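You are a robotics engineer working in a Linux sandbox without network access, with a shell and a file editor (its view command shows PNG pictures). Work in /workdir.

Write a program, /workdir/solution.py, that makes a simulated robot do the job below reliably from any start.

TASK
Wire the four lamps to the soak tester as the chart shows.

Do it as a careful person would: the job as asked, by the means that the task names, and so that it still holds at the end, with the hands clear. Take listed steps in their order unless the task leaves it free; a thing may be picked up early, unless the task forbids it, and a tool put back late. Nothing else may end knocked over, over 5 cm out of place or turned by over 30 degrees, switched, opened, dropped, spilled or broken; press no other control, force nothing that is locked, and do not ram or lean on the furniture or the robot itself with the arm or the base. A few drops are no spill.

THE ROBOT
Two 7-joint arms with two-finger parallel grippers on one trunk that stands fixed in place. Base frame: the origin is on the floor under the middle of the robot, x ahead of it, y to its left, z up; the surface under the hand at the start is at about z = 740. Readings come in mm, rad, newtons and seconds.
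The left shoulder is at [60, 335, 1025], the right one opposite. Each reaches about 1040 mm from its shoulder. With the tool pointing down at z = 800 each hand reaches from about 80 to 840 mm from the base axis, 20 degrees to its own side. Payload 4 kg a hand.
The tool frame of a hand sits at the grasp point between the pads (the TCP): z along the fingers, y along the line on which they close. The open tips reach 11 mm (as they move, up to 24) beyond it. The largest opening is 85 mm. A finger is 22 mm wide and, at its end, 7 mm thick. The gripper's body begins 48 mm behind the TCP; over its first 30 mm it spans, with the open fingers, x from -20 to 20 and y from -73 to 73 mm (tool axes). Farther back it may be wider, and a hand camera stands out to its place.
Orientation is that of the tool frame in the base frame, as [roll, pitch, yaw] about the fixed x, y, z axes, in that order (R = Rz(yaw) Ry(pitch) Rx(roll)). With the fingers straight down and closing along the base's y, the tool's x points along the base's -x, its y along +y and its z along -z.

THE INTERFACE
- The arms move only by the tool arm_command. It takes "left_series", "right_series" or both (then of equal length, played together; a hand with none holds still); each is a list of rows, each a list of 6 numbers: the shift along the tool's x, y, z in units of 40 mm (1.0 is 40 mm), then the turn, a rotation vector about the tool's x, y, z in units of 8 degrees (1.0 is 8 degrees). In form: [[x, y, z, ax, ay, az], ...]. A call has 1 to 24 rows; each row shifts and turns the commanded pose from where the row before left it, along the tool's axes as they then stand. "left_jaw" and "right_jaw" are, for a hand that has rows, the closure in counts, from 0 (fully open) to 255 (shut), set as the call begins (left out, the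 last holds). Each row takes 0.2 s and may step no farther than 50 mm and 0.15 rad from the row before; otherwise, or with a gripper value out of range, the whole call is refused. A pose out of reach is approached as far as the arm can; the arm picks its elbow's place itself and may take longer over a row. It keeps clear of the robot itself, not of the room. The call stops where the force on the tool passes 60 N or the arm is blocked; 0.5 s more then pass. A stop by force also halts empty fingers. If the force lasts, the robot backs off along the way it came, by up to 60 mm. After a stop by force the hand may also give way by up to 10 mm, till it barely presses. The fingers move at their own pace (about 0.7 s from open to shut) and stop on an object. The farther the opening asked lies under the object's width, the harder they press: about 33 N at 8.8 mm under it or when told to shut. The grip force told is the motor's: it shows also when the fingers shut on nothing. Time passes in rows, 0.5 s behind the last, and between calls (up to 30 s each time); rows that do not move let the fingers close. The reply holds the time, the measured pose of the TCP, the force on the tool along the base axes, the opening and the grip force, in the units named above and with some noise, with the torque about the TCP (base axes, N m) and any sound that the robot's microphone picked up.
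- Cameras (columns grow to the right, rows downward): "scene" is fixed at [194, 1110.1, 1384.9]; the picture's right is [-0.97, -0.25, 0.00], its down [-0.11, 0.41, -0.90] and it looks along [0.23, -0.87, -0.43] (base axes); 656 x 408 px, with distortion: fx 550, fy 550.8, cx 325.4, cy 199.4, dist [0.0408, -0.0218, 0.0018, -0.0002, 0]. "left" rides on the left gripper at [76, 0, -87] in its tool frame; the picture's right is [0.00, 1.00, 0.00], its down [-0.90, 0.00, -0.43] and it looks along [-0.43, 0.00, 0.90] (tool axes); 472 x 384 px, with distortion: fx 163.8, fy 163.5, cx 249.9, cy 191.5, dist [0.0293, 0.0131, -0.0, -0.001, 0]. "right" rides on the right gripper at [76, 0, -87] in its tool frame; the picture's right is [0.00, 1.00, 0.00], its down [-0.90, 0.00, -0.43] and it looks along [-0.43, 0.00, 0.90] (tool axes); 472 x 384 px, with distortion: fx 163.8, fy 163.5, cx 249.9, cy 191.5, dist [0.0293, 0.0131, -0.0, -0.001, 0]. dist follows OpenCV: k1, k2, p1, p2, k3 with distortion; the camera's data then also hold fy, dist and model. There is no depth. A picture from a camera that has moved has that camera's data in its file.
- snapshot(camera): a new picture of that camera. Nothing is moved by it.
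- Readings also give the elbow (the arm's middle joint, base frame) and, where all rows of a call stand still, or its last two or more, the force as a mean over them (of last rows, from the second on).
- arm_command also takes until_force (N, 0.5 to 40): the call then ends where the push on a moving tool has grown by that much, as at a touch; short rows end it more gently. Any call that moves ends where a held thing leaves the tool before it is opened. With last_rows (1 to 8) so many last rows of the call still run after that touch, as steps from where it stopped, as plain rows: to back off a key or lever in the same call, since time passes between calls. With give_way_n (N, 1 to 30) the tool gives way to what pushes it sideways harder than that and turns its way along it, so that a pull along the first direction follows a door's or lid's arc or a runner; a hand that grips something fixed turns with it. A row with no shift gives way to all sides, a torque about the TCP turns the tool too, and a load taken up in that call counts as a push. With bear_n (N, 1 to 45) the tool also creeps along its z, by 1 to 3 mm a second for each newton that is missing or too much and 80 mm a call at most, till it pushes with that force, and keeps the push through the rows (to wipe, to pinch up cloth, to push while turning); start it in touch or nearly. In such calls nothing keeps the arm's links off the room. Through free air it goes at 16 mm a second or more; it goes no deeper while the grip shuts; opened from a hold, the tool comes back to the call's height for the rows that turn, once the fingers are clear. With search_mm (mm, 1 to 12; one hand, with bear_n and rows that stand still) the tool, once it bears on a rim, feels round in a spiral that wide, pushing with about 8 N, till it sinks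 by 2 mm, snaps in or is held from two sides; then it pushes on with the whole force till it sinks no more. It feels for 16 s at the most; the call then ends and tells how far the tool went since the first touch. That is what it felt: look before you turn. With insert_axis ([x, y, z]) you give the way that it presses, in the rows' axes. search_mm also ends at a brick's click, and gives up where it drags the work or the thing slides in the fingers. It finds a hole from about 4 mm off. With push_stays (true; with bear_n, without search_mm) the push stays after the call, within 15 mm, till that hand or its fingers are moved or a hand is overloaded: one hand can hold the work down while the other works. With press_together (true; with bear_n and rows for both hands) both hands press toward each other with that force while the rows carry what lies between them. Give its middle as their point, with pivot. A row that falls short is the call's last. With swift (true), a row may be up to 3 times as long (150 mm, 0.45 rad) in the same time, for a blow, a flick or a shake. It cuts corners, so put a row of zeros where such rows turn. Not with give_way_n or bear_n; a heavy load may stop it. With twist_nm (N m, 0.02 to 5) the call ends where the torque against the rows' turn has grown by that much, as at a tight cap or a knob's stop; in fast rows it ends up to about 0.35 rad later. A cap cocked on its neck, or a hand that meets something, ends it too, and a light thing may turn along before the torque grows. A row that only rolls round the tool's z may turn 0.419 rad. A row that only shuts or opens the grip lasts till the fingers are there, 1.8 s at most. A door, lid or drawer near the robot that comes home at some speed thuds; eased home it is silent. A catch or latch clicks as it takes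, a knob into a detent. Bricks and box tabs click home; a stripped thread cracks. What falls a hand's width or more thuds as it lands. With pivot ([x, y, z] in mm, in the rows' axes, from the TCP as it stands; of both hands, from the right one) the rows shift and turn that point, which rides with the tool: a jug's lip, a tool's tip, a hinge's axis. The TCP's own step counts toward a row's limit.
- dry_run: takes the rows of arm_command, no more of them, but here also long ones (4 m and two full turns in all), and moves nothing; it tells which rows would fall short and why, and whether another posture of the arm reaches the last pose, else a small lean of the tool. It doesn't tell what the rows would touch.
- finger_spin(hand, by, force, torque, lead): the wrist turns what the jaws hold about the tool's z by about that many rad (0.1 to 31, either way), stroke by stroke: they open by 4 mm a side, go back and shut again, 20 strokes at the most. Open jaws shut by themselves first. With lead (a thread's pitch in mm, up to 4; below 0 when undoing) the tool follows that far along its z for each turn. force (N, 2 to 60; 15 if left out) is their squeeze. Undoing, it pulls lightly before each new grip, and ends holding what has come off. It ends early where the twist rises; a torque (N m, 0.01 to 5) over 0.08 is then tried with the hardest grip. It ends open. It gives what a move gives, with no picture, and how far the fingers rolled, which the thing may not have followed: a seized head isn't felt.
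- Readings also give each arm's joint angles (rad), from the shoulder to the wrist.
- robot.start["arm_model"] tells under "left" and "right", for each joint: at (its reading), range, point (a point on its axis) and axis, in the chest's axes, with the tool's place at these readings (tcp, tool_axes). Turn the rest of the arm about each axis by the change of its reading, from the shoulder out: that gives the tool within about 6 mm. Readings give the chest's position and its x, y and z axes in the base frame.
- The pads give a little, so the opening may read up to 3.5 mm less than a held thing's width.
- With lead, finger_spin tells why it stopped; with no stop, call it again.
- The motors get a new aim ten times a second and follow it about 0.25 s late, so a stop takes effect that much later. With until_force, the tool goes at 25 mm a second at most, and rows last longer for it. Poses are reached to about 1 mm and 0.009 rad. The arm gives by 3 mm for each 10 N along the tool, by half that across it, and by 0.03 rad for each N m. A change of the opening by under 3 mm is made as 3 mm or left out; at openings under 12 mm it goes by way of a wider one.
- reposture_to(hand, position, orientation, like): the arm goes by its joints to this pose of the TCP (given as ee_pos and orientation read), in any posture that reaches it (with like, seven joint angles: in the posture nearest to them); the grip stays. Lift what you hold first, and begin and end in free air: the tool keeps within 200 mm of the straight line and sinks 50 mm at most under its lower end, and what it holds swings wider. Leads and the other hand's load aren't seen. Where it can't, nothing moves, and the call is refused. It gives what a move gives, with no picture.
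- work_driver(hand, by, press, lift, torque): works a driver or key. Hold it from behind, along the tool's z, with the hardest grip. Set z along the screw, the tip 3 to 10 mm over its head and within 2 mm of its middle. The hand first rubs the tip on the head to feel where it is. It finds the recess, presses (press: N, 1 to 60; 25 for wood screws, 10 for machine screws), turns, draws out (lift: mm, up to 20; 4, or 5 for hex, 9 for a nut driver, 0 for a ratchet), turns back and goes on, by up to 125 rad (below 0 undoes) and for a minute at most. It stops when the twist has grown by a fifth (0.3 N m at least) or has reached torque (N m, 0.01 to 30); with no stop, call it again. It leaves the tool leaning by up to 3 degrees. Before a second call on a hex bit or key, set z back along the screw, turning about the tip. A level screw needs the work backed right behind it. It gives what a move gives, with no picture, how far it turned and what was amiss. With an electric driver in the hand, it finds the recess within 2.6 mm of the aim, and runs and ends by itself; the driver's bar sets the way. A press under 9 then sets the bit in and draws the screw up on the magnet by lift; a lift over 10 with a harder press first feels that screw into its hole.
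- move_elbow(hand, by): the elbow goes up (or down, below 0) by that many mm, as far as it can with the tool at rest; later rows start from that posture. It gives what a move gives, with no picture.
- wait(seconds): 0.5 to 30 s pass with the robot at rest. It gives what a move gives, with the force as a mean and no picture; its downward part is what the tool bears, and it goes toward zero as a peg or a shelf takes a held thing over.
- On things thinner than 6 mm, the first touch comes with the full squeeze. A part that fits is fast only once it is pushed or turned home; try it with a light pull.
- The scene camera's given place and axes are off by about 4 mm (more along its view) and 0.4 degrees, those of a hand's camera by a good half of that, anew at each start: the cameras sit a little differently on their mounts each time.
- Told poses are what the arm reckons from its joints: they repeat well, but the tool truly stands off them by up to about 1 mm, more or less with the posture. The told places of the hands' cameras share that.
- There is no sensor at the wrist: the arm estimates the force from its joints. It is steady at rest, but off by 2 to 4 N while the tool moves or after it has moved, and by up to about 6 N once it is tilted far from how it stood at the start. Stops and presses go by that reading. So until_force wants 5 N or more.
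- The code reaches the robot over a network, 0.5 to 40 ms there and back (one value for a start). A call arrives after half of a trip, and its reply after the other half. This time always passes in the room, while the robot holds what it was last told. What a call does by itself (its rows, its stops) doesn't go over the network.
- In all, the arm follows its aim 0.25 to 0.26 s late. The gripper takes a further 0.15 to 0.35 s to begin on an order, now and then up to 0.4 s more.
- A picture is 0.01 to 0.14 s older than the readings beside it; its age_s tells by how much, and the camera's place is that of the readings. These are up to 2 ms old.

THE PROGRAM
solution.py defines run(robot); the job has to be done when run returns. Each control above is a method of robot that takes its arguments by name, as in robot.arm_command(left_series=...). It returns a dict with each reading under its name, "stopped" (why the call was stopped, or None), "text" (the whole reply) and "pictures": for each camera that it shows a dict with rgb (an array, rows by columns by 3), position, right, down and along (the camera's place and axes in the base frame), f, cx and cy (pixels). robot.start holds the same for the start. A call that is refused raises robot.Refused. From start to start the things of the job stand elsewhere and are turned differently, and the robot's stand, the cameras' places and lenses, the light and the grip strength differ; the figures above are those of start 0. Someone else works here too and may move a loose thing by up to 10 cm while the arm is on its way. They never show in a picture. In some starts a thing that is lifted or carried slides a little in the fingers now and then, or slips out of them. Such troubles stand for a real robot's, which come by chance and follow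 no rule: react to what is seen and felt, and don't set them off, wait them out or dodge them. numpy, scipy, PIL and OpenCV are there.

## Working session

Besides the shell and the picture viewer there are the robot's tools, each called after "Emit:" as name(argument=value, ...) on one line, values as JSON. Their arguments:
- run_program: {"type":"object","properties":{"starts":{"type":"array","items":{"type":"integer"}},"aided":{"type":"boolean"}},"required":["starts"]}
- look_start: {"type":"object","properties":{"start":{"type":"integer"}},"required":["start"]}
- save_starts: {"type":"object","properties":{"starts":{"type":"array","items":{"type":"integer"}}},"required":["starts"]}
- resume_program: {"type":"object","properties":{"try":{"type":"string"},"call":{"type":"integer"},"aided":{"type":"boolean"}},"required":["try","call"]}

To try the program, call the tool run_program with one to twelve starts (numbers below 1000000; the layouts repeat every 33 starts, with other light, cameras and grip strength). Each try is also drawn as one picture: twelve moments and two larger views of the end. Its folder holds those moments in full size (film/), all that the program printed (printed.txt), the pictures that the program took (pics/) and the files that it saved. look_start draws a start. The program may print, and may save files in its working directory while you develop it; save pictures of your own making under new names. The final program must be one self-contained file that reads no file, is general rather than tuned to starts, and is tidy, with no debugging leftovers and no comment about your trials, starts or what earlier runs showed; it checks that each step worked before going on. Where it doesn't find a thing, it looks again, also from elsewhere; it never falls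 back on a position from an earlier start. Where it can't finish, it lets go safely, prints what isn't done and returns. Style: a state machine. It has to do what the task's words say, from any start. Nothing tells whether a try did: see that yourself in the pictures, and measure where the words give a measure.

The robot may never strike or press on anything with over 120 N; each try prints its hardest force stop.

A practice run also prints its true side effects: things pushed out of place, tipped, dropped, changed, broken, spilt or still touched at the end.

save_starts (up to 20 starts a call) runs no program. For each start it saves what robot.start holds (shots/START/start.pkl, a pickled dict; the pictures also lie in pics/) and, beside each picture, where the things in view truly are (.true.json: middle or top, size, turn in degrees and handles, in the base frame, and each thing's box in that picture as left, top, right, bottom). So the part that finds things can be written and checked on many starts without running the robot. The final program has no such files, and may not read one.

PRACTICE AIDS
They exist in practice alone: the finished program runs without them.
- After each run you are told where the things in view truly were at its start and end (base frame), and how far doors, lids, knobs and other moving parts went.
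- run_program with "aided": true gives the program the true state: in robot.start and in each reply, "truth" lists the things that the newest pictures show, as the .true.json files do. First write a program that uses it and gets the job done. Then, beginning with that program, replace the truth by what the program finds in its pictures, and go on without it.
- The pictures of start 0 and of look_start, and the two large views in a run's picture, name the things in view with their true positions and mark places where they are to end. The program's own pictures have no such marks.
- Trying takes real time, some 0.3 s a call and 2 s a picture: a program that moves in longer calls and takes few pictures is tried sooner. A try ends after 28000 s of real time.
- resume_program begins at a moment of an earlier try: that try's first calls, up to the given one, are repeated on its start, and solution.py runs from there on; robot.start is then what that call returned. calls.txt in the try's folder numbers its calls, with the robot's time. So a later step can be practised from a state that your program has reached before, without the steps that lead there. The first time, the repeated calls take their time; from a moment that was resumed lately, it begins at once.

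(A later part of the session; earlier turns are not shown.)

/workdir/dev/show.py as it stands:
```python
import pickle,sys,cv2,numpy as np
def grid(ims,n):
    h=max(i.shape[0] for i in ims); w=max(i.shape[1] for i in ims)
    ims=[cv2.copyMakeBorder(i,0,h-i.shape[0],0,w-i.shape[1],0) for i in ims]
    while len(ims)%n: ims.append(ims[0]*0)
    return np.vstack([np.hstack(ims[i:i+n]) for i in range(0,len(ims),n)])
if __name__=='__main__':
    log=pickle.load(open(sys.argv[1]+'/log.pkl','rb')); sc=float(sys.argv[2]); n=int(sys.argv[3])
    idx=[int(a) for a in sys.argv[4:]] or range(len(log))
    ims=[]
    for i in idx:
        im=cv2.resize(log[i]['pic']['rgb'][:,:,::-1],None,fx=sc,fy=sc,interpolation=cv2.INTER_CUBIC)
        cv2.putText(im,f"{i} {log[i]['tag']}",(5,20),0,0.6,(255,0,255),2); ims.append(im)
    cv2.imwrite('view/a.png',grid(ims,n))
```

View /workdir/view/a.png

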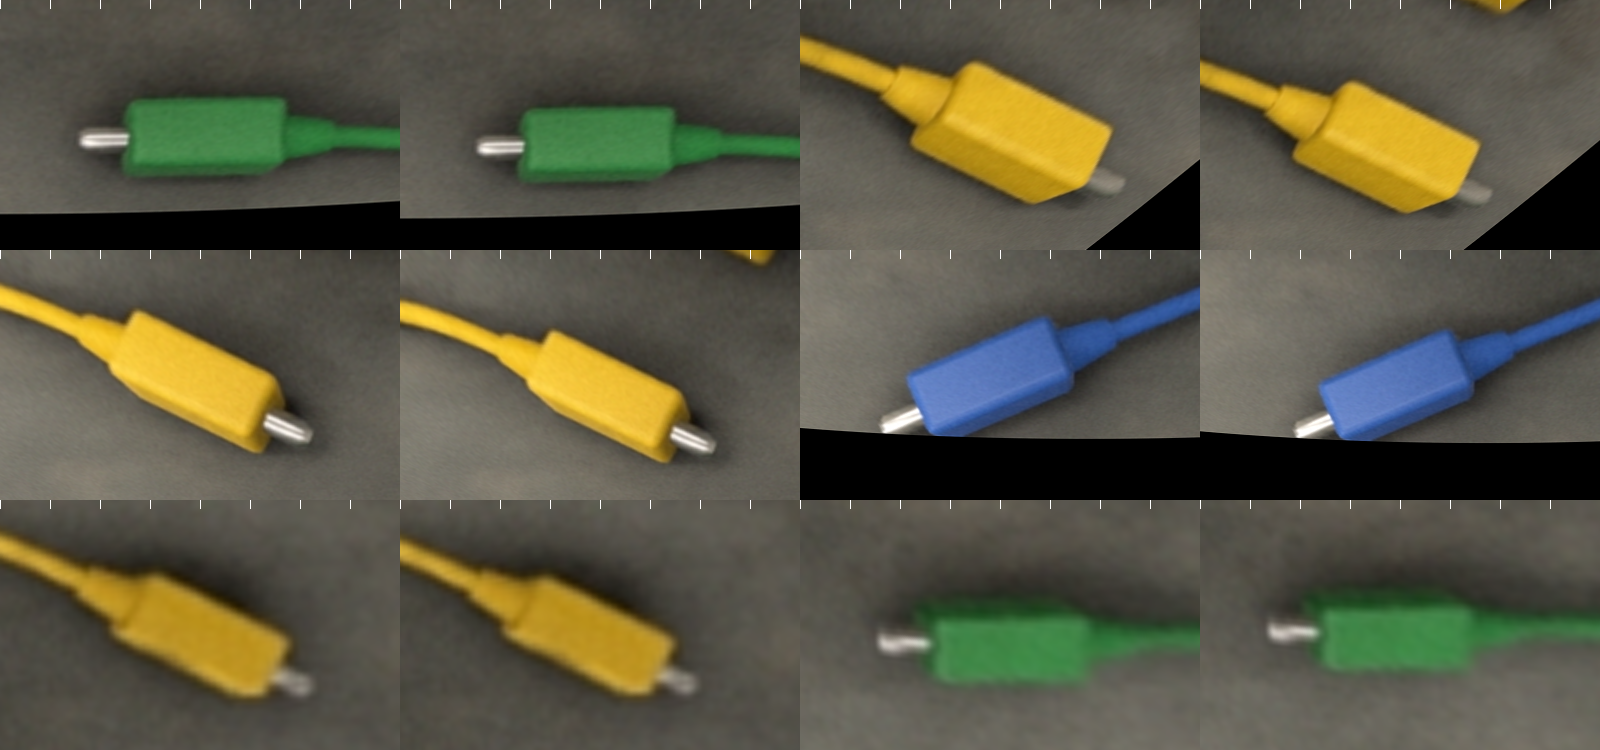

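```bash
cd /workdir && cat > dev/base.py <<'E'
import numpy as np, cv2, pickle, time
from scipy.spatial.transform import Rotation as Rot

def pose_of(rep, hand):
    return np.array(rep[hand+'_ee_pos'], float), Rot.from_euler('xyz', rep[hand+'_orientation']).as_matrix()

def tool_axes(heading, lean=0.0):
    f = np.array([np.cos(heading), np.sin(heading), 0.0]); up = np.array([0, 0, 1.0])
    z = np.sin(lean)*f - np.cos(lean)*up
    x = -np.cos(lean)*f - np.sin(lean)*up
    return np.column_stack([x, np.cross(z, x), z])
STD=('clock','_ee_pos','_orientation','_contact_force','_moment','_finger_gap','_finger_force','_joint angles','_elbow','chest','joints allow')
class Bot:
    def __init__(s, robot):
        s.r = robot; s.last = robot.start; s.log = []
        s.aim={h:s.pose(h) for h in ('left','right')}
    def pose(s, hand): return pose_of(s.last, hand)
    def rows(s, p0, R0, p1, R1, step=40., turn=0.14):
        rv = Rot.from_matrix(R0.T@R1).as_rotvec()
        n = int(max(1, np.ceil(np.linalg.norm(p1-p0)/step), np.ceil(np.linalg.norm(rv)/turn)))
        out = []; R = R0
        for i in range(n):
            out.append(list(R.T@(p1-p0)/n/40)+list(np.degrees(rv/n)/8))
            R = R@Rot.from_rotvec(rv/n).as_matrix()
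        return [[float(v) for v in r] for r in out]
    def cmd(s, hand, rows, jaw=None, **kw):
        a = {hand+'_series': rows}
        if jaw is not None: a[hand+'_jaw'] = int(jaw)
        t=time.time()
        s.last = s.r.arm_command(**a, **kw)
        L=s.last
        print(f"[{L['clock']:.1f} rt {time.time()-t:.1f}] {hand} n={len(rows)} jaw {jaw} {kw} pos {L[hand+'_ee_pos']} F {L[hand+'_contact_force']} gap {L[hand+'_finger_gap']} gf {L[hand+'_finger_force']} stop {L['stopped']}")
        for l in L['text'].split('\n'):
            if not any(k in l.split(':')[0] for k in STD): print('      >',l)
        return s.last
    def go(s, hand, p, R=None, jaw=None, step=40., **kw):
        p0, R0 = s.aim[hand]
        R=R0 if R is None else R; p=np.array(p,float)
        rows = s.rows(p0, R0, p, R, step)
        for i in range(0, len(rows), 24):
            s.cmd(hand, rows[i:i+24], jaw, **kw)
            if s.last['stopped']: break
        q,Q=s.pose(hand)
        print('       err',np.round(q-p,1),np.round(np.degrees(Rot.from_matrix(Q@R.T).as_rotvec()),1))
        s.aim[hand]=(q,Q) if s.last['stopped'] or 'out of reach' in s.last['text'] else (p,R)
        return s.last
    def jaw(s,hand,j,n=1): return s.cmd(hand,[[0.]*6]*n,j)
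    def snap(s, cam, tag=''):
        rep = s.r.snapshot(camera=cam)
        s.log.append(dict(tag=tag, cam=cam, pic=rep['pictures'][cam], rep={k:v for k,v in s.last.items() if k!='pictures'}, truth=rep.get('truth')))
        return rep['pictures'][cam]
    def save(s, name='log.pkl'):
        pickle.dump(s.log, open(name, 'wb'))
E
cat dev/base.py > solution.py; cat >> solution.py <<'E'
def run(robot):
    b=Bot(robot); d=np.radians; H='left'
    b.go('right',[500,-330,830],tool_axes(d(10),d(30)))
    for lean in (0,20):
      for j in (0,160,190,216):
        b.go(H,[420,60,775],tool_axes(d(90),d(lean)),jaw=j); b.jaw(H,j,2)
        b.go(H,[420,60,740],step=2,until_force=6)
    b.go(H,[420,60,800])
    R=tool_axes(d(91),d(20)); c=np.array([409,-34,746.5])
    f=np.array([np.cos(d(91)),np.sin(d(91)),0])
    p=c-f*8+[0,0,20]
    b.go(H,p+[0,0,40],R,jaw=170); b.snap(H,'hover')
    b.go(H,p,R,step=10); b.snap(H,'down')
    b.jaw(H,255); b.snap(H,'shut')
    b.go(H,p+[0,0,80],R,step=20); b.snap(H,'lift')
    R=tool_axes(0,d(20)); hole=np.array([574,-95,783.]); f=np.array([1,0,0.])
    p=hole-f*(25+8)+[0,0,20]
    b.go(H,p-f*40+[0,0,30],R); b.snap(H,'near')
    b.go(H,p-f*6,R,step=15); b.snap(H,'front'); b.snap('right','front'); print([t for t in b.log[-2]['truth'] if t['name']=='green plug'])
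    b.go(H,p+f*14,R,step=2,until_force=8); b.snap(H,'touch'); b.snap('right','touch');print([t for t in b.log[-2]['truth'] if t['name']=='green plug'])
    b.cmd(H,[[0.]*6]*3,bear_n=25,search_mm=5,insert_axis=[float(v) for v in R.T@f]); b.aim[H]=b.pose(H)
    b.snap(H,'in'); b.snap('right','in');print([t for t in b.log[-2]['truth'] if t['name']=='green plug'])
    b.jaw(H,175)
    b.go(H,b.aim[H][0]-R[:,2]*50); b.snap(H,'off'); b.snap('right','off'); b.snap('scene');print([t for t in b.log[-3]['truth'] if t['name']=='green plug'])
    b.save()
E
```

```text
(no output)
```

Emit:
run_program(starts=[0], aided=true)

```text
start 0: the program ran to its end; ended at 74 s after 50 calls; force stops 0; side effects: none; picture: runs/004_start0/film.png
truly, at the start (base frame, mm): red lead middle [285.0, 332.0, 742.0]; red plug middle [313.0, 176.0, 746.0], turned -148.0 degrees; red plug middle [360.0, 192.0, 746.0], turned -151.0 degrees; blue lead middle [493.0, -317.0, 742.0]; blue plug middle [409.0, -182.0, 746.0], turned -83.0 degrees; blue plug middle [455.0, -163.0, 746.0], turned -119.0 degrees; yellow lead middle [520.0, 122.0, 742.0]; yellow plug middle [473.0, -19.0, 746.0], turned 38.0 degrees; yellow plug middle [518.0, -41.0, 746.0], turned 64.0 degrees; green lead middle [355.0, -187.0, 742.0]; green plug middle [359.0, -35.0, 746.0], turned 96.0 degrees; green plug middle [409.0, -34.0, 746.0], turned 70.0 degrees
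truly, at the end (base frame, mm): red lead middle [285.0, 332.0, 742.0]; red plug middle [313.0, 176.0, 746.0], turned -148.0 degrees; red plug middle [360.0, 192.0, 746.0], turned -151.0 degrees; blue lead middle [493.0, -317.0, 742.0]; blue plug middle [409.0, -182.0, 746.0], turned 49.0 degrees; blue plug middle [455.0, -163.0, 746.0], turned -119.0 degrees; yellow lead middle [520.0, 122.0, 742.0]; yellow plug middle [473.0, -19.0, 746.0], turned 38.0 degrees; yellow plug middle [518.0, -41.0, 746.0], turned 64.0 degrees; green lead middle [393.0, -179.0, 751.0]; green plug middle [359.0, -34.0, 746.0], turned -33.0 degrees; green plug middle [557.0, -96.0, 781.0], turned 58.0 degrees
.   0.3]
[51.2 rt 1.5] left n=4 jaw None {} pos [535.9, -94.4, 802.8] F [-1.6, -0.6, 0.1] gap 13.2 gf 32.8 stop None
       err [ 0.9  0.6 -0.2] [-0.3  0.   0.4]
[{'name': 'green plug', 'centre': [359.0, -35.0, 746.0], 'size': [13.0, 13.0, 50.0], 'yaw': -86.0, 'tilt': 90, 'foot_top_z': [740.0, 753.0]}, {'name': 'green plug', 'centre': [544.0, -95.0, 783.0], 'size': [13.0, 13.0, 50.0], 'yaw': -25.0, 'tilt': 90, 'foot_top_z': [776.0, 789.0]}]
[53.8 rt 2.6] left n=10 jaw None {'until_force': 8} pos [547.8, -95.0, 802.4] F [-0.7, -0.2, 0.3] gap 13.2 gf 33.4 stop stopped in row 10 (left hand): the force on the tool changed by as much as was asked; the commanded pose now lies on the row's line, as far along as the tool got
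      > stopped in row 10 (left hand): the force on the tool changed by as much as was asked; the commanded pose now lies on the row's line, as far along as the tool got
       err [-7.2  0.  -0.6] [-0.1  0.6  0.1]
[{'name': 'green plug', 'centre': [359.0, -35.0, 746.0], 'size': [13.0, 13.0, 50.0], 'yaw': -53.0, 'tilt': 90, 'foot_top_z': [740.0, 753.0]}, {'name': 'green plug', 'centre': [556.0, -95.0, 782.0], 'size': [13.0, 13.0, 50.0], 'yaw': -180.0, 'tilt': 90, 'foot_top_z': [776.0, 789.0]}]
[70.9 rt 16.5] left n=3 jaw None {'bear_n': 25, 'search_mm': 5, 'insert_axis': [-0.9396926207859084, 0.0, 0.3420201433256687]} pos [549.5, -97.0, 802.1] F [-5.8, 3.0, 3.2] gap 13.2 gf 32.5 stop None
      > left_mean force: [-8.88, 0.84, -1.16]
      > right_mean force: [-0.73, -1.54, -1.89]
      > the left tool went since the first touch: [1.5, -1.6, -0.2]
[{'name': 'green plug', 'centre': [359.0, -34.0, 746.0], 'size': [13.0, 13.0, 50.0], 'yaw': -42.0, 'tilt': 90, 'foot_top_z': [740.0, 753.0]}, {'name': 'green plug', 'centre': [558.0, -95.0, 782.0], 'size': [13.0, 13.0, 50.0], 'yaw': 91.0, 'tilt': 90, 'foot_top_z': [775.0, 789.0]}]
[72.5 rt 1.0] left n=1 jaw 175 {} pos [549.4, -97.0, 802.3] F [-0.8, 0.2, 0.6] gap 26.8 gf 0.0 stop None
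      > left_mean force: [-0.83, 0.21, 0.49]
      > right_mean force: [-0.51, -1.45, -1.8]
[73.5 rt 0.4] left n=2 jaw None {} pos [534.4, -96.6, 847.0] F [-0.7, 0.2, -1.4] gap 26.8 gf 0.0 stop None
       err [ 2.   0.4 -2.1] [-0.1 -0.1  0.1]
[{'name': 'green plug', 'centre': [359.0, -34.0, 746.0], 'size': [13.0, 13.0, 50.0], 'yaw': -33.0, 'tilt': 90, 'foot_top_z': [740.0, 753.0]}, {'name': 'green plug', 'centre': [557.0, -96.0, 781.0], 'size': [13.0, 13.0, 50.0], 'yaw': 58.0, 'tilt': 93, 'foot_top_z': [773.0, 789.0]}]
```

```bash
cd /workdir && grep -v '>' runs/004_start0/printed.txt | cut -c1-150 | grep -v "^ *err" | sed -n '2,34p' | grep -v "n=2 jaw"| cut -c14-; grep err runs/004_start0/printed.txt | tail -9; python3 dev/show.py runs/004_start0 1 4 
```

```text
left n=12 jaw 0 {} pos [420.4, 59.9, 774.1] F [1.3, -1.6, 0.4] gap 85.2 gf 0.1 stop None
 left n=18 jaw None {'until_force': 6} pos [419.7, 59.8, 750.5] F [-0.8, -0.7, 2.6] gap 85.2 gf 0.4 stop stopped in row 15 (left hand): t
 left n=1 jaw 160 {} pos [419.7, 60.0, 774.3] F [0.6, 0.4, 1.1] gap 31.6 gf 0.0 stop None
 left n=18 jaw None {'until_force': 6} pos [420.3, 60.2, 763.0] F [0.6, -0.4, 2.2] gap 31.6 gf 0.0 stop stopped in row 9 (left hand): the
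 left n=1 jaw 190 {} pos [420.3, 60.4, 774.8] F [-1.0, -0.8, -0.6] gap 21.6 gf 0.0 stop None
 left n=18 jaw None {'until_force': 6} pos [419.6, 60.1, 763.6] F [0.1, -0.7, 3.0] gap 21.6 gf 0.0 stop stopped in row 8 (left hand): the
 left n=1 jaw 216 {} pos [420.3, 60.0, 775.5] F [-1.6, -0.2, -1.0] gap 12.4 gf 0.1 stop None
 left n=18 jaw None {'until_force': 6} pos [420.3, 59.6, 763.8] F [0.0, -0.3, 1.1] gap 12.4 gf 0.0 stop stopped in row 9 (left hand): the
 left n=3 jaw 0 {} pos [420.3, 59.9, 774.5] F [0.3, -1.3, -0.8] gap 85.2 gf 0.0 stop None
 left n=18 jaw None {'until_force': 6} pos [420.0, 59.8, 753.6] F [0.0, -0.4, 1.9] gap 85.2 gf 0.0 stop stopped in row 14 (left hand): th
 left n=1 jaw 160 {} pos [419.7, 60.6, 774.7] F [-0.1, -0.9, 0.1] gap 31.6 gf 0.1 stop None
 left n=18 jaw None {'until_force': 6} pos [419.8, 59.7, 765.3] F [-0.5, -0.3, 1.5] gap 31.6 gf 0.4 stop stopped in row 8 (left hand): th
 left n=1 jaw 190 {} pos [419.8, 60.0, 775.4] F [-0.6, -0.8, -1.7] gap 22.1 gf 0.1 stop None
 left n=18 jaw None {'until_force': 6} pos [420.3, 59.7, 765.9] F [-0.3, 0.1, 1.7] gap 21.6 gf 0.0 stop stopped in row 7 (left hand): the
 left n=1 jaw 216 {} pos [420.0, 60.3, 775.4] F [-0.6, -1.0, -1.6] gap 12.8 gf 0.0 stop None
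 left n=18 jaw None {'until_force': 6} pos [420.1, 60.0, 766.3] F [-0.5, -0.9, 0.9] gap 12.8 gf 0.1 stop stopped in row 7 (left hand): th
 left n=1 jaw None {} pos [420.2, 60.1, 799.6] F [0.1, -1.4, -0.5] gap 12.8 gf 0.0 stop None
 left n=3 jaw 170 {} pos [409.3, -42.8, 806.9] F [-1.2, -0.3, 0.6] gap 28.8 gf 0.1 stop None
 left n=4 jaw None {} pos [409.1, -42.4, 767.1] F [-0.6, -0.7, 0.4] gap 28.8 gf 0.2 stop None
 left n=1 jaw 255 {} pos [409.0, -42.3, 766.8] F [-0.3, -0.8, 0.6] gap 12.8 gf 32.5 stop None
 left n=4 jaw None {} pos [409.8, -42.0, 846.7] F [-0.4, 0.0, 0.1] gap 12.8 gf 33.1 stop None
 left n=12 jaw None {} pos [501.5, -94.9, 833.1] F [-1.7, -0.2, -0.4] gap 13.2 gf 32.9 stop None
 left n=4 jaw None {} pos [535.9, -94.4, 802.8] F [-1.6, -0.6, 0.1] gap 13.2 gf 32.8 stop None
een plug', 'centre': [359.0, -35.0, 746.0], 'size': [13.0, 13.0, 50.0], 'yaw': -86.0, 'tilt': 90, 'foot_top_z': [740.0, 753.0]}, {'name':
 left n=10 jaw None {'until_force': 8} pos [547.8, -95.0, 802.4] F [-0.7, -0.2, 0.3] gap 13.2 gf 33.4 stop stopped in row 10 (left hand):
       err [ 0.1  0.  26.3] [ 0.1 -0.  -0.3]
       err [ 0.2  0.1 -0.4] [-0.3  0.1  0. ]
       err [ 0.2 -0.8  0.4] [-0.1  0.   0.1]
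       err [-0.  -0.4  0.6] [-0.2  0.1  0.1]
       err [ 0.7 -0.   0.2] [-0.2  0.1  0.1]
       err [0.5 0.1 0.1] [-0.3  0.   0.3]
       err [ 0.9  0.6 -0.2] [-0.3  0.   0.4]
       err [-7.2  0.  -0.6] [-0.1  0.6  0.1]
       err [ 2.   0.4 -2.1] [-0.1 -0.1  0.1]
```

View /workdir/view/a.png

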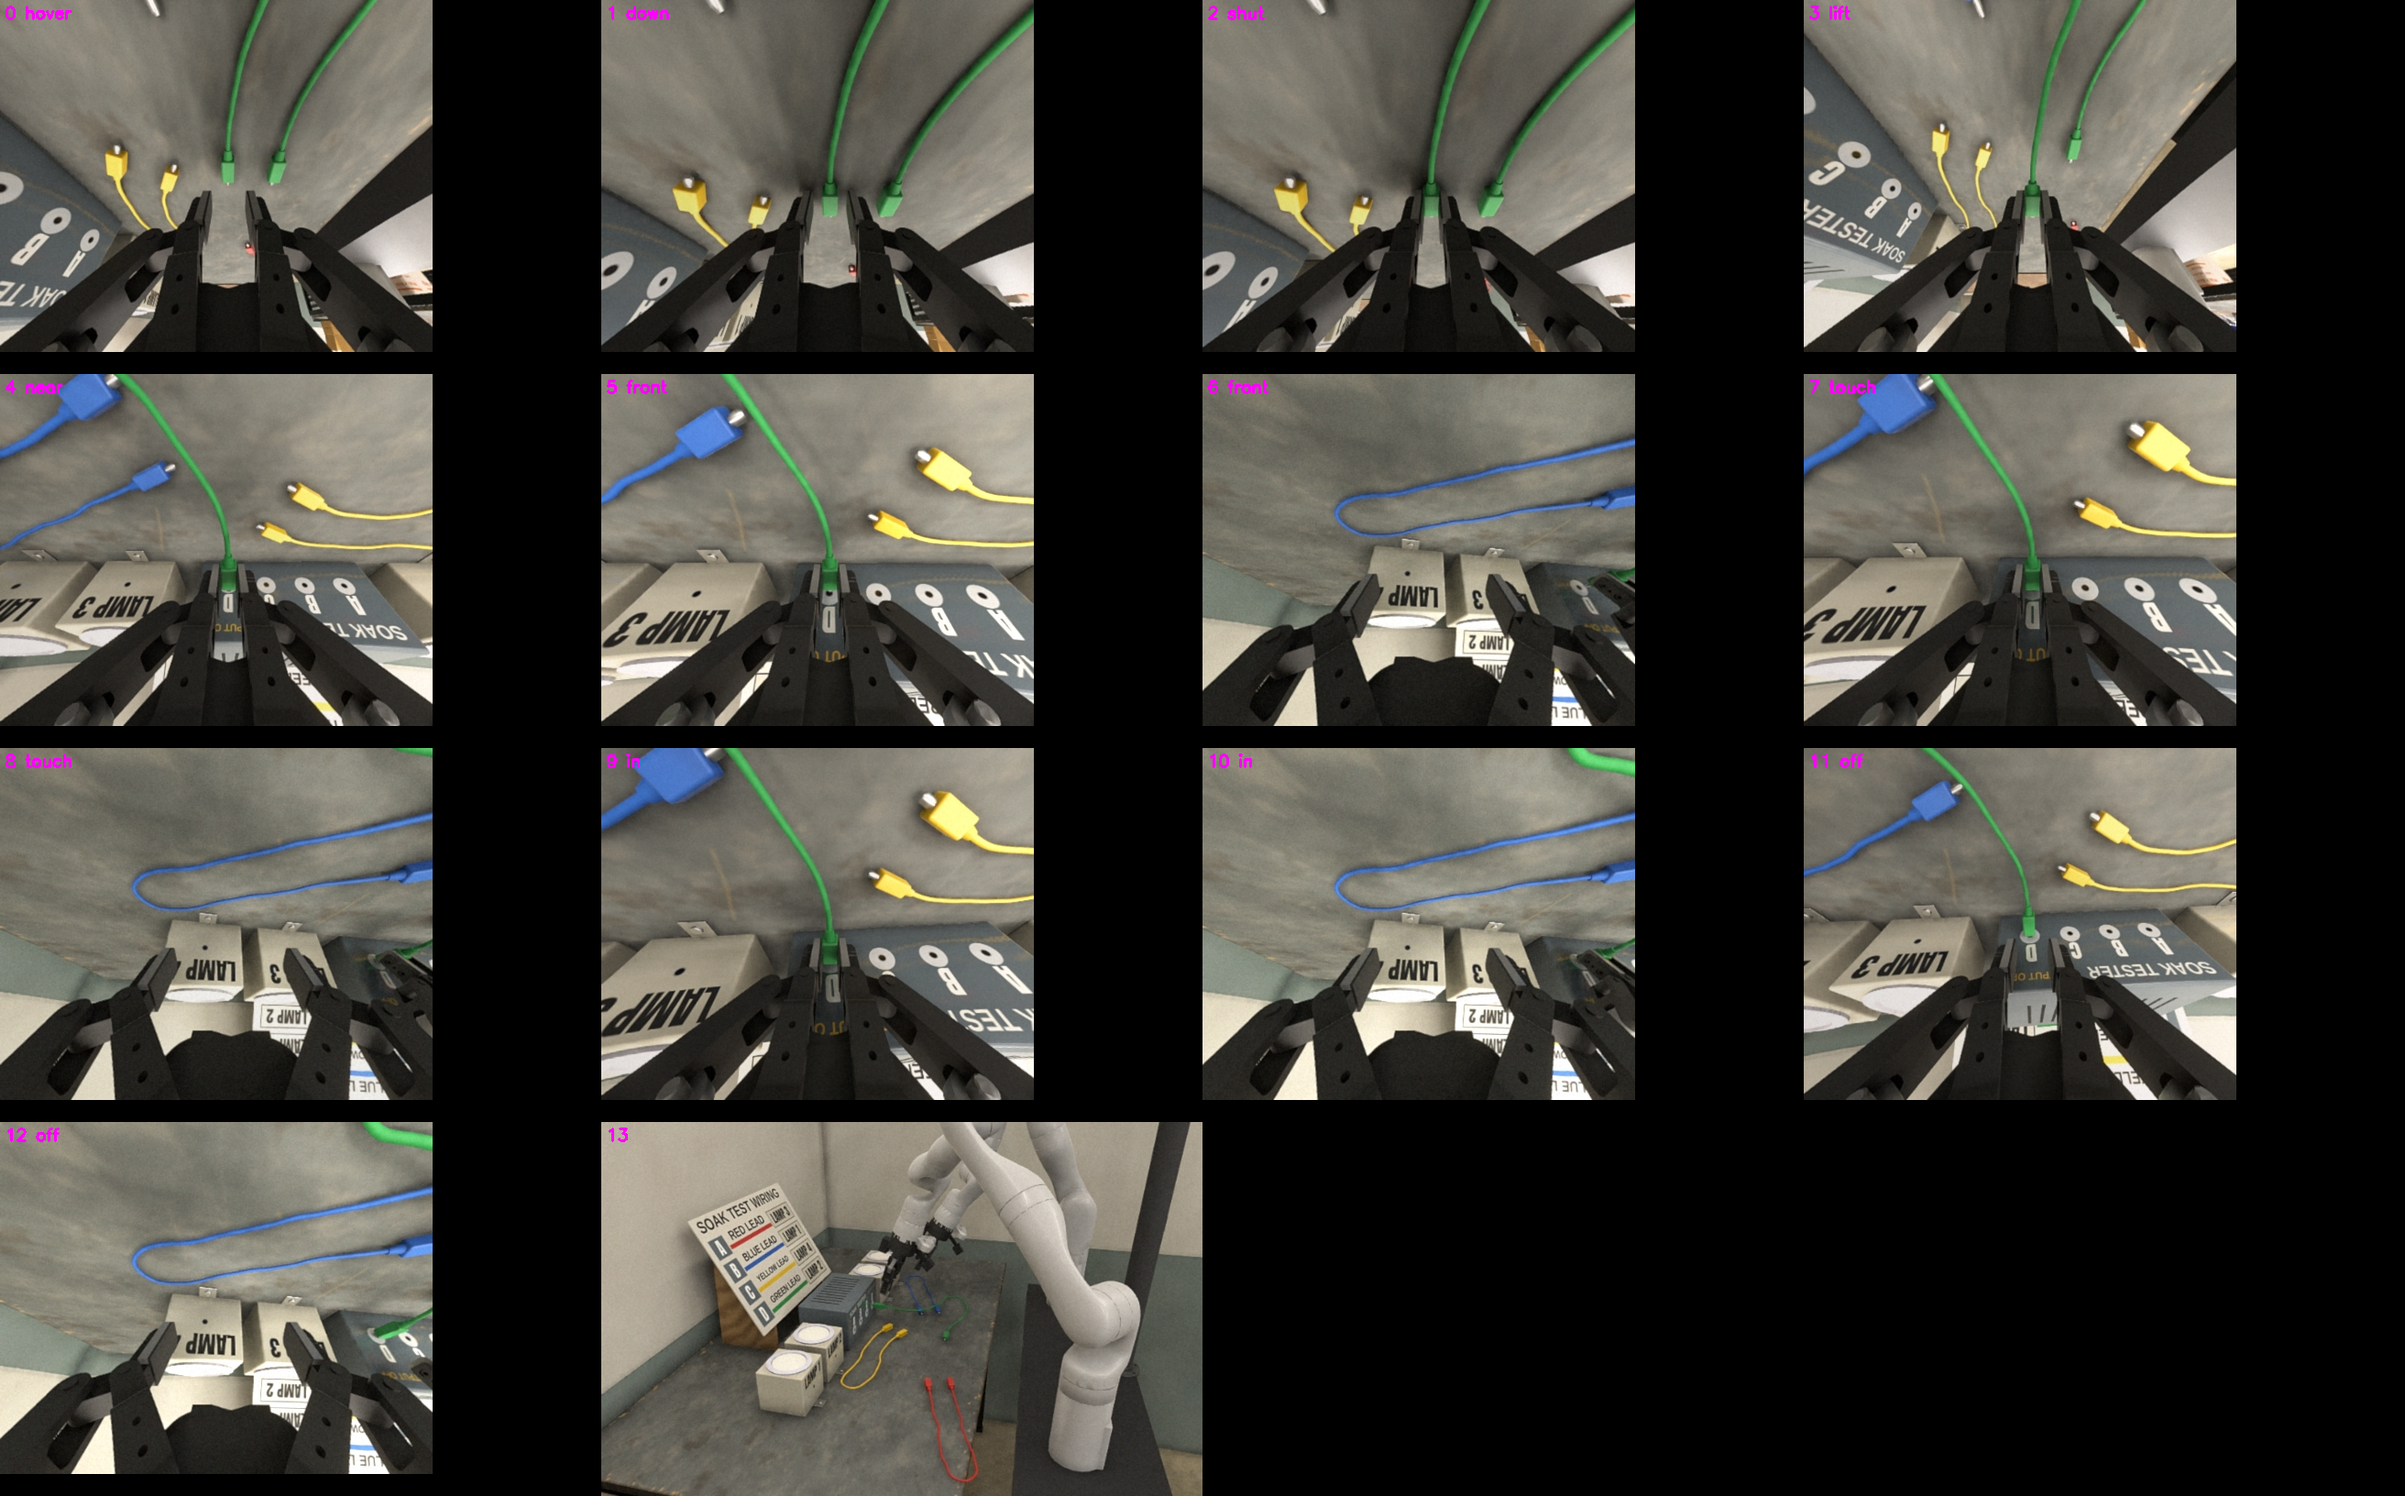

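```bash
cd /workdir && sed -n 34,45p runs/004_start0/calls.txt; cat dev/base.py > solution.py; cat >> solution.py <<'E'
def run(robot):
    b=Bot(robot); d=np.radians; H='left'
    R=tool_axes(0,d(20)); f=np.array([1,0,0.])
    def step(v):
        b.cmd(H,[[float(a) for a in R.T@np.array(v)/40]+[0.]*3]+[[0.]*6]*3)
    def tr(tag):
        b.snap(H,tag); print([t for t in b.log[-1]['truth'] if t['name']=='green plug'][-1])
    step(f*2)
    for i in range(18):
        step(f*1)
        if i in (8,10,12,14,17): tr('push')
    for i in range(8):
        step(-f*1)
    tr('pull')
    for i in range(6):
        step(-f*1)
    tr('pull')
    b.aim[H]=b.pose(H)
    b.go(H,b.aim[H][0]+f*20,step=1.5,until_force=30)
    tr('pushed')
    b.jaw(H,175); tr('open')
    b.go(H,b.aim[H][0]-R[:,2]*50); tr('off')
    b.save()
E
```

```text
34 47.0 s snapshot
35 49.9 s arm_command
36 49.9 s snapshot
37 51.2 s arm_command
38 51.2 s snapshot
39 51.2 s snapshot
40 53.8 s arm_command
41 53.8 s snapshot
42 53.8 s snapshot
43 70.9 s arm_command
44 70.9 s snapshot
45 70.9 s snapshot
```

Emit:
resume_program(try="004_start0", call=37, aided=true)

```text
start 0: the program ran to its end; ended at 101 s after 46 calls; force stops 0; side effects: none; picture: runs/005_start0/film.png
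truly, at the start (base frame, mm): red lead middle [285.0, 332.0, 742.0]; red plug middle [313.0, 176.0, 746.0], turned -148.0 degrees; red plug middle [360.0, 192.0, 746.0], turned -151.0 degrees; blue lead middle [493.0, -317.0, 742.0]; blue plug middle [409.0, -182.0, 746.0], turned -83.0 degrees; blue plug middle [455.0, -163.0, 746.0], turned -119.0 degrees; yellow lead middle [520.0, 122.0, 742.0]; yellow plug middle [473.0, -19.0, 746.0], turned 38.0 degrees; yellow plug middle [518.0, -41.0, 746.0], turned 64.0 degrees; green lead middle [355.0, -187.0, 742.0]; green plug middle [359.0, -35.0, 746.0], turned 96.0 degrees; green plug middle [409.0, -34.0, 746.0], turned 70.0 degrees
truly, at the end (base frame, mm): red lead middle [285.0, 332.0, 742.0]; red plug middle [313.0, 176.0, 746.0], turned -148.0 degrees; red plug middle [360.0, 192.0, 746.0], turned -151.0 degrees; blue lead middle [493.0, -317.0, 742.0]; blue plug middle [409.0, -182.0, 746.0], turned -168.0 degrees; blue plug middle [455.0, -163.0, 746.0], turned -119.0 degrees; yellow lead middle [520.0, 122.0, 742.0]; yellow plug middle [473.0, -19.0, 746.0], turned 38.0 degrees; yellow plug middle [518.0, -41.0, 746.0], turned 64.0 degrees; green lead middle [395.0, -179.0, 752.0]; green plug middle [359.0, -35.0, 746.0], turned -36.0 degrees; green plug middle [562.0, -95.0, 782.0], turned -179.0 degrees
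ight_mean force: [-0.49, -1.59, -1.58]
{'name': 'green plug', 'centre': [556.0, -95.0, 782.0], 'size': [13.0, 13.0, 50.0], 'yaw': -115.0, 'tilt': 90, 'foot_top_z': [776.0, 789.0]}
[88.2 rt 0.9] left n=4 jaw None {} pos [547.3, -94.8, 802.3] F [0.3, -3.0, -4.4] gap 12.8 gf 32.8 stop None
      > left_mean force: [0.29, -2.92, -4.43]
      > right_mean force: [-0.46, -1.59, -1.57]
[89.5 rt 0.9] left n=4 jaw None {} pos [544.5, -95.1, 802.5] F [-2.6, -0.9, -2.5] gap 12.8 gf 32.8 stop None
      > left_mean force: [-2.1, -0.84, -2.58]
      > right_mean force: [-0.46, -1.58, -1.58]
[90.8 rt 1.0] left n=4 jaw None {} pos [544.4, -95.1, 802.4] F [-1.2, -0.5, -3.1] gap 12.8 gf 32.6 stop None
      > left_mean force: [-1.25, -0.73, -3.09]
      > right_mean force: [-0.44, -1.58, -1.58]
[92.1 rt 1.1] left n=4 jaw None {} pos [543.1, -94.5, 802.7] F [-0.8, -0.3, 0.7] gap 12.8 gf 32.4 stop None
      > left_mean force: [-0.72, -0.33, -0.11]
      > right_mean force: [-0.5, -1.83, -1.42]
[93.4 rt 1.0] left n=4 jaw None {} pos [542.1, -95.0, 802.8] F [-0.4, -0.5, 0.5] gap 12.8 gf 33.0 stop None
      > left_mean force: [-0.39, -0.5, 0.39]
      > right_mean force: [-0.5, -1.84, -1.45]
[94.7 rt 1.0] left n=4 jaw None {} pos [541.2, -94.9, 802.7] F [-0.1, -0.5, 0.9] gap 12.8 gf 32.8 stop None
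      > left_mean force: [-0.25, -0.53, 0.86]
      > right_mean force: [-0.5, -1.84, -1.47]
{'name': 'green plug', 'centre': [549.0, -95.0, 783.0], 'size': [13.0, 13.0, 50.0], 'yaw': -146.0, 'tilt': 90, 'foot_top_z': [776.0, 789.0]}
[98.1 rt 3.4] left n=14 jaw None {'until_force': 30} pos [553.5, -95.2, 802.5] F [-14.0, 2.0, 3.8] gap 12.8 gf 32.9 stop None
      > heard: snap
       err [-7.7 -0.3 -0.2] [ 0.2  0.7 -0.2]
{'name': 'green plug', 'centre': [562.0, -95.0, 782.0], 'size': [13.0, 13.0, 50.0], 'yaw': 179.0, 'tilt': 89, 'foot_top_z': [775.0, 789.0]}
[99.6 rt 0.9] left n=1 jaw 175 {} pos [553.5, -95.1, 802.7] F [-1.5, -0.2, 0.4] gap 26.8 gf 0.1 stop None
      > left_mean force: [-1.89, -0.32, 0.52]
      > right_mean force: [-0.41, -2.67, -1.79]
{'name': 'green plug', 'centre': [562.0, -95.0, 782.0], 'size': [13.0, 13.0, 50.0], 'yaw': -179.0, 'tilt': 89, 'foot_top_z': [775.0, 789.0]}
[100.5 rt 0.4] left n=2 jaw None {} pos [542.9, -94.1, 848.8] F [-0.6, -1.4, -0.7] gap 26.8 gf 0.1 stop None
       err [-1.2  0.8 -0.9] [ 0.3  0.2 -0.2]
{'name': 'green plug', 'centre': [562.0, -95.0, 782.0], 'size': [13.0, 13.0, 50.0], 'yaw': -179.0, 'tilt': 89, 'foot_top_z': [775.0, 789.0]}
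```

```bash
cd /workdir && d=$(ls -d runs/* | tail -1); grep -v right_mean $d/printed.txt | cut -c1-170 | sed -e 's/jaw None {} //' -e 's/stop None//'
```

```text
[52.5 rt 1.0] left n=4 pos [537.2, -94.2, 802.5] F [-2.6, -0.2, 1.1] gap 13.2 gf 33.3 
      > left_mean force: [-2.5, -0.24, 1.02]
[53.9 rt 1.4] left n=4 pos [538.2, -94.9, 803.2] F [-1.0, 0.8, 0.6] gap 13.2 gf 32.6 
      > left_mean force: [-1.48, 0.35, 0.36]
[55.2 rt 0.9] left n=4 pos [539.3, -94.7, 803.1] F [-1.5, -0.5, -0.8] gap 13.2 gf 33.1 
      > left_mean force: [-1.5, -0.2, -0.6]
[56.5 rt 0.9] left n=4 pos [540.2, -94.4, 802.9] F [-0.8, -0.6, -0.2] gap 13.2 gf 32.8 
      > left_mean force: [-0.86, -0.44, -0.36]
[57.8 rt 0.9] left n=4 pos [541.5, -95.1, 802.7] F [-0.8, 0.7, 0.0] gap 13.2 gf 33.0 
      > left_mean force: [-0.79, 0.51, -0.12]
[59.1 rt 1.2] left n=4 pos [542.2, -94.9, 802.8] F [-1.9, 0.5, 0.4] gap 13.2 gf 32.9 
      > left_mean force: [-1.87, 0.51, 0.48]
[60.4 rt 0.9] left n=4 pos [543.3, -94.7, 802.7] F [-1.6, 0.6, -1.4] gap 13.2 gf 32.6 
      > left_mean force: [-1.59, 0.75, -1.1]
[61.9 rt 1.2] left n=4 pos [543.9, -94.8, 802.3] F [-1.2, -1.3, -2.9] gap 13.2 gf 33.2 
      > left_mean force: [-2.16, -0.61, -0.95]
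[63.2 rt 0.8] left n=4 pos [543.9, -94.9, 802.3] F [-3.0, -0.7, -2.7] gap 13.2 gf 33.1 
      > left_mean force: [-3.02, -0.91, -2.7]
[64.5 rt 1.1] left n=4 pos [544.5, -95.1, 802.2] F [-4.0, -0.6, -3.0] gap 13.2 gf 32.9 
      > left_mean force: [-3.96, -0.6, -3.09]
{'name': 'green plug', 'centre': [553.0, -95.0, 782.0], 'size': [13.0, 13.0, 50.0], 'yaw': -144.0, 'tilt': 90, 'foot_top_z': [776.0, 789.0]}
[65.8 rt 0.9] left n=4 pos [545.1, -94.9, 802.3] F [-4.2, -0.8, -3.1] gap 13.2 gf 33.2 
      > left_mean force: [-4.22, -0.61, -3.15]
[67.1 rt 0.9] left n=4 pos [545.6, -94.8, 802.2] F [-4.9, -1.0, -2.3] gap 13.2 gf 33.3 
      > left_mean force: [-4.9, -1.12, -2.45]
{'name': 'green plug', 'centre': [554.0, -95.0, 782.0], 'size': [13.0, 13.0, 50.0], 'yaw': -155.0, 'tilt': 90, 'foot_top_z': [776.0, 789.0]}
[68.5 rt 0.8] left n=4 pos [545.9, -94.8, 802.2] F [-5.6, -1.0, -2.1] gap 13.2 gf 32.8 
      > left_mean force: [-5.56, -1.05, -2.18]
[69.8 rt 1.2] left n=4 pos [546.5, -95.0, 802.4] F [-6.1, 0.1, -1.9] gap 13.2 gf 32.4 
      > left_mean force: [-5.99, 0.04, -1.84]
{'name': 'green plug', 'centre': [555.0, -95.0, 782.0], 'size': [13.0, 13.0, 50.0], 'yaw': -177.0, 'tilt': 90, 'foot_top_z': [776.0, 789.0]}
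[71.1 rt 0.9] left n=4 pos [546.8, -95.0, 802.5] F [-7.7, 0.5, -1.6] gap 13.2 gf 32.5 
      > left_mean force: [-7.57, 0.48, -1.57]
[72.4 rt 0.9] left n=4 pos [547.9, -95.0, 802.2] F [-8.7, 0.1, -1.5] gap 13.2 gf 32.8 
      > left_mean force: [-8.68, 0.24, -1.54]
{'name': 'green plug', 'centre': [556.0, -95.0, 782.0], 'size': [13.0, 13.0, 50.0], 'yaw': -179.0, 'tilt': 90, 'foot_top_z': [776.0, 789.0]}
[73.7 rt 0.8] left n=4 pos [548.2, -95.0, 802.2] F [-10.3, 0.6, -1.0] gap 13.2 gf 32.8 
      > left_mean force: [-10.05, 0.73, -1.22]
[75.0 rt 1.1] left n=4 pos [548.3, -95.0, 802.2] F [-10.6, 0.8, -1.0] gap 13.2 gf 32.6 
      > left_mean force: [-10.47, 0.9, -1.09]
[76.3 rt 0.7] left n=4 pos [548.4, -95.0, 802.3] F [-11.6, 1.1, -0.8] gap 13.2 gf 32.9 
      > left_mean force: [-11.66, 1.08, -0.83]
{'name': 'green plug', 'centre': [557.0, -95.0, 782.0], 'size': [13.0, 13.0, 50.0], 'yaw': 178.0, 'tilt': 89, 'foot_top_z': [775.0, 789.0]}
[77.7 rt 0.7] left n=4 pos [548.4, -95.0, 802.3] F [-10.7, 0.8, -1.2] gap 13.2 gf 33.0 
      > left_mean force: [-10.69, 0.97, -1.06]
[79.0 rt 0.8] left n=4 pos [548.4, -95.0, 802.3] F [-9.1, 0.7, -1.4] gap 13.2 gf 32.7 
      > left_mean force: [-9.19, 0.69, -1.44]
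[80.3 rt 1.1] left n=4 pos [548.3, -94.9, 802.2] F [-7.0, -0.8, -2.2] gap 13.2 gf 32.3 
      > left_mean force: [-6.92, -0.64, -2.21]
[81.6 rt 0.7] left n=4 pos [548.3, -94.9, 802.2] F [-5.3, -1.0, -2.5] gap 13.2 gf 32.7 
      > left_mean force: [-5.6, -0.94, -2.47]
[82.9 rt 0.7] left n=4 pos [548.3, -94.9, 802.2] F [-5.5, -0.9, -2.5] gap 13.2 gf 32.3 
      > left_mean force: [-5.39, -0.96, -2.58]
[84.2 rt 0.7] left n=4 pos [548.3, -94.9, 802.1] F [-4.1, -1.0, -2.9] gap 13.2 gf 32.8 
      > left_mean force: [-4.02, -1.11, -2.95]
[85.5 rt 1.0] left n=4 pos [548.2, -94.9, 802.1] F [-2.4, -0.7, -3.4] gap 12.8 gf 32.9 
      > left_mean force: [-2.49, -0.85, -3.56]
[86.8 rt 0.9] left n=4 pos [547.8, -94.8, 802.3] F [0.0, -2.6, -4.4] gap 12.8 gf 32.4 
      > left_mean force: [-0.1, -2.51, -4.27]
{'name': 'green plug', 'centre': [556.0, -95.0, 782.0], 'size': [13.0, 13.0, 50.0], 'yaw': -115.0, 'tilt': 90, 'foot_top_z': [776.0, 789.0]}
[88.2 rt 0.9] left n=4 pos [547.3, -94.8, 802.3] F [0.3, -3.0, -4.4] gap 12.8 gf 32.8 
      > left_mean force: [0.29, -2.92, -4.43]
[89.5 rt 0.9] left n=4 pos [544.5, -95.1, 802.5] F [-2.6, -0.9, -2.5] gap 12.8 gf 32.8 
      > left_mean force: [-2.1, -0.84, -2.58]
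[90.8 rt 1.0] left n=4 pos [544.4, -95.1, 802.4] F [-1.2, -0.5, -3.1] gap 12.8 gf 32.6 
      > left_mean force: [-1.25, -0.73, -3.09]
[92.1 rt 1.1] left n=4 pos [543.1, -94.5, 802.7] F [-0.8, -0.3, 0.7] gap 12.8 gf 32.4 
      > left_mean force: [-0.72, -0.33, -0.11]
[93.4 rt 1.0] left n=4 pos [542.1, -95.0, 802.8] F [-0.4, -0.5, 0.5] gap 12.8 gf 33.0 
      > left_mean force: [-0.39, -0.5, 0.39]
[94.7 rt 1.0] left n=4 pos [541.2, -94.9, 802.7] F [-0.1, -0.5, 0.9] gap 12.8 gf 32.8 
      > left_mean force: [-0.25, -0.53, 0.86]
{'name': 'green plug', 'centre': [549.0, -95.0, 783.0], 'size': [13.0, 13.0, 50.0], 'yaw': -146.0, 'tilt': 90, 'foot_top_z': [776.0, 789.0]}
[98.1 rt 3.4] left n=14 jaw None {'until_force': 30} pos [553.5, -95.2, 802.5] F [-14.0, 2.0, 3.8] gap 12.8 gf 32.9 
      > heard: snap
       err [-7.7 -0.3 -0.2] [ 0.2  0.7 -0.2]
{'name': 'green plug', 'centre': [562.0, -95.0, 782.0], 'size': [13.0, 13.0, 50.0], 'yaw': 179.0, 'tilt': 89, 'foot_top_z': [775.0, 789.0]}
[99.6 rt 0.9] left n=1 jaw 175 {} pos [553.5, -95.1, 802.7] F [-1.5, -0.2, 0.4] gap 26.8 gf 0.1 
      > left_mean force: [-1.89, -0.32, 0.52]
{'name': 'green plug', 'centre': [562.0, -95.0, 782.0], 'size': [13.0, 13.0, 50.0], 'yaw': -179.0, 'tilt': 89, 'foot_top_z': [775.0, 789.0]}
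[100.5 rt 0.4] left n=2 pos [542.9, -94.1, 848.8] F [-0.6, -1.4, -0.7] gap 26.8 gf 0.1 
       err [-1.2  0.8 -0.9] [ 0.3  0.2 -0.2]
{'name': 'green plug', 'centre': [562.0, -95.0, 782.0], 'size': [13.0, 13.0, 50.0], 'yaw': -179.0, 'tilt': 89, 'foot_top_z': [775.0, 789.0]}
```

```bash
cd /workdir && cat dev/base.py > solution.py; cat >> solution.py <<'E'
def run(robot):
    b=Bot(robot); d=np.radians
    b.go('right',[450,-130,1000],tool_axes(d(-90),d(0)),jaw=175)
    b.go('left',[450,30,1060],tool_axes(d(-10),d(60)))
    Rl=tool_axes(d(-90),d(90))
    b.go('left',[450,30,1090],Rl); b.snap('left','g'); b.snap('scene','g')
    b.go('right',[450,-130,1000],tool_axes(d(0),d(0))); b.snap('left','g'); b.snap('scene','g')
    b.go('right',[450,-130,1000],tool_axes(d(-170),d(0)))
    b.go('right',[450,-130,1000],tool_axes(d(90),d(0))); b.snap('left','g')
    t=time.time()
    r=robot.dry_run(right_series=[[0,0,1,0,0,0],[0,0,0,0,0,20],[0,20,0,0,0,0]]); print(r,time.time()-t)
    r=robot.dry_run(right_series=[[0,0,1,0,0,0]]); print(r)
    b.save()
E
```

```text
(no output)
```

Emit:
run_program(starts=[0], aided=true)

```text
start 0: the program ran to its end; ended at 21 s after 13 calls; force stops 0; side effects: none; picture: runs/006_start0/film.png
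truly, at the start (base frame, mm): red lead middle [285.0, 332.0, 742.0]; red plug middle [313.0, 176.0, 746.0], turned -148.0 degrees; red plug middle [360.0, 192.0, 746.0], turned -151.0 degrees; blue lead middle [493.0, -317.0, 742.0]; blue plug middle [409.0, -182.0, 746.0], turned -83.0 degrees; blue plug middle [455.0, -163.0, 746.0], turned -119.0 degrees; yellow lead middle [520.0, 122.0, 742.0]; yellow plug middle [473.0, -19.0, 746.0], turned 38.0 degrees; yellow plug middle [518.0, -41.0, 746.0], turned 64.0 degrees; green lead middle [355.0, -187.0, 742.0]; green plug middle [359.0, -35.0, 746.0], turned 96.0 degrees; green plug middle [409.0, -34.0, 746.0], turned 70.0 degrees
truly, at the end (base frame, mm): red lead middle [285.0, 332.0, 742.0]; red plug middle [313.0, 176.0, 746.0], turned -148.0 degrees; blue lead middle [493.0, -317.0, 742.0]; blue plug middle [409.0, -182.0, 746.0], turned -83.0 degrees; blue plug middle [455.0, -163.0, 746.0], turned -119.0 degrees; yellow lead middle [520.0, 122.0, 742.0]; yellow plug middle [473.0, -19.0, 746.0], turned 38.0 degrees; yellow plug middle [518.0, -41.0, 746.0], turned 64.0 degrees; green lead middle [355.0, -187.0, 742.0]; green plug middle [359.0, -35.0, 746.0], turned 96.0 degrees; green plug middle [409.0, -34.0, 746.0], turned 70.0 degrees
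aw': 64.0, 'tilt': 90, 'foot_top_z': [740.0, 753.0]}, {'name': 'green lead', 'centre': [355.0, -187.0, 742.0], 'corners': [[409.0, -57.0, 746.0], [359.0, -57.0, 746.0], [309.0, -298.0, 742.0], [342.0, -305.0, 742.0]], 'top_z': 746.0}, {'name': 'green plug', 'centre': [359.0, -35.0, 746.0], 'size': [13.0, 13.0, 50.0], 'yaw': 96.0, 'tilt': 90, 'foot_top_z': [740.0, 753.0]}, {'name': 'green plug', 'centre': [409.0, -34.0, 746.0], 'size': [13.0, 13.0, 50.0], 'yaw': 70.0, 'tilt': 90, 'foot_top_z': [740.0, 753.0]}], 'pictures': {}} 0.45923542976379395
{'stopped': None, 'text': 'every row is in reach', 'every row is in reach': '', 'truth': [{'name': 'red lead', 'centre': [285.0, 332.0, 742.0], 'corners': [[353.0, 213.0, 746.0], [262.0, 448.0, 742.0], [231.0, 438.0, 742.0], [305.0, 197.0, 746.0]], 'top_z': 746.0}, {'name': 'red plug', 'centre': [313.0, 176.0, 746.0], 'size': [13.0, 13.0, 50.0], 'yaw': -148.0, 'tilt': 90, 'foot_top_z': [740.0, 753.0]}, {'name': 'red plug', 'centre': [360.0, 192.0, 746.0], 'size': [13.0, 13.0, 50.0], 'yaw': -151.0, 'tilt': 90, 'foot_top_z': [740.0, 753.0]}, {'name': 'blue lead', 'centre': [493.0, -317.0, 742.0], 'corners': [[554.0, -414.0, 742.0], [464.0, -184.0, 746.0], [418.0, -203.0, 746.0], [524.0, -432.0, 742.0]], 'top_z': 746.0}, {'name': 'blue plug', 'centre': [409.0, -182.0, 746.0], 'size': [13.0, 13.0, 50.0], 'yaw': -83.0, 'tilt': 90, 'foot_top_z': [740.0, 753.0]}, {'name': 'blue plug', 'centre': [455.0, -163.0, 746.0], 'size': [13.0, 13.0, 50.0], 'yaw': -119.0, 'tilt': 90, 'foot_top_z': [740.0, 753.0]}, {'name': 'yellow lead', 'centre': [520.0, 122.0, 742.0], 'corners': [[546.0, 231.0, 742.0], [510.0, 238.0, 742.0], [483.0, 2.0, 746.0], [528.0, -20.0, 746.0]], 'top_z': 746.0}, {'name': 'yellow plug', 'centre': [473.0, -19.0, 746.0], 'size':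 [13.0, 13.0, 50.0], 'yaw': 38.0, 'tilt': 90, 'foot_top_z': [740.0, 753.0]}, {'name': 'yellow plug', 'centre': [518.0, -41.0, 746.0], 'size': [13.0, 13.0, 50.0], 'yaw': 64.0, 'tilt': 90, 'foot_top_z': [740.0, 753.0]}, {'name': 'green lead', 'centre': [355.0, -187.0, 742.0], 'corners': [[409.0, -57.0, 746.0], [359.0, -57.0, 746.0], [309.0, -298.0, 742.0], [342.0, -305.0, 742.0]], 'top_z': 746.0}, {'name': 'green plug', 'centre': [359.0, -35.0, 746.0], 'size': [13.0, 13.0, 50.0], 'yaw': 96.0, 'tilt': 90, 'foot_top_z': [740.0, 753.0]}, {'name': 'green plug', 'centre': [409.0, -34.0, 746.0], 'size': [13.0, 13.0, 50.0], 'yaw': 70.0, 'tilt': 90, 'foot_top_z': [740.0, 753.0]}], 'pictures': {}}
```

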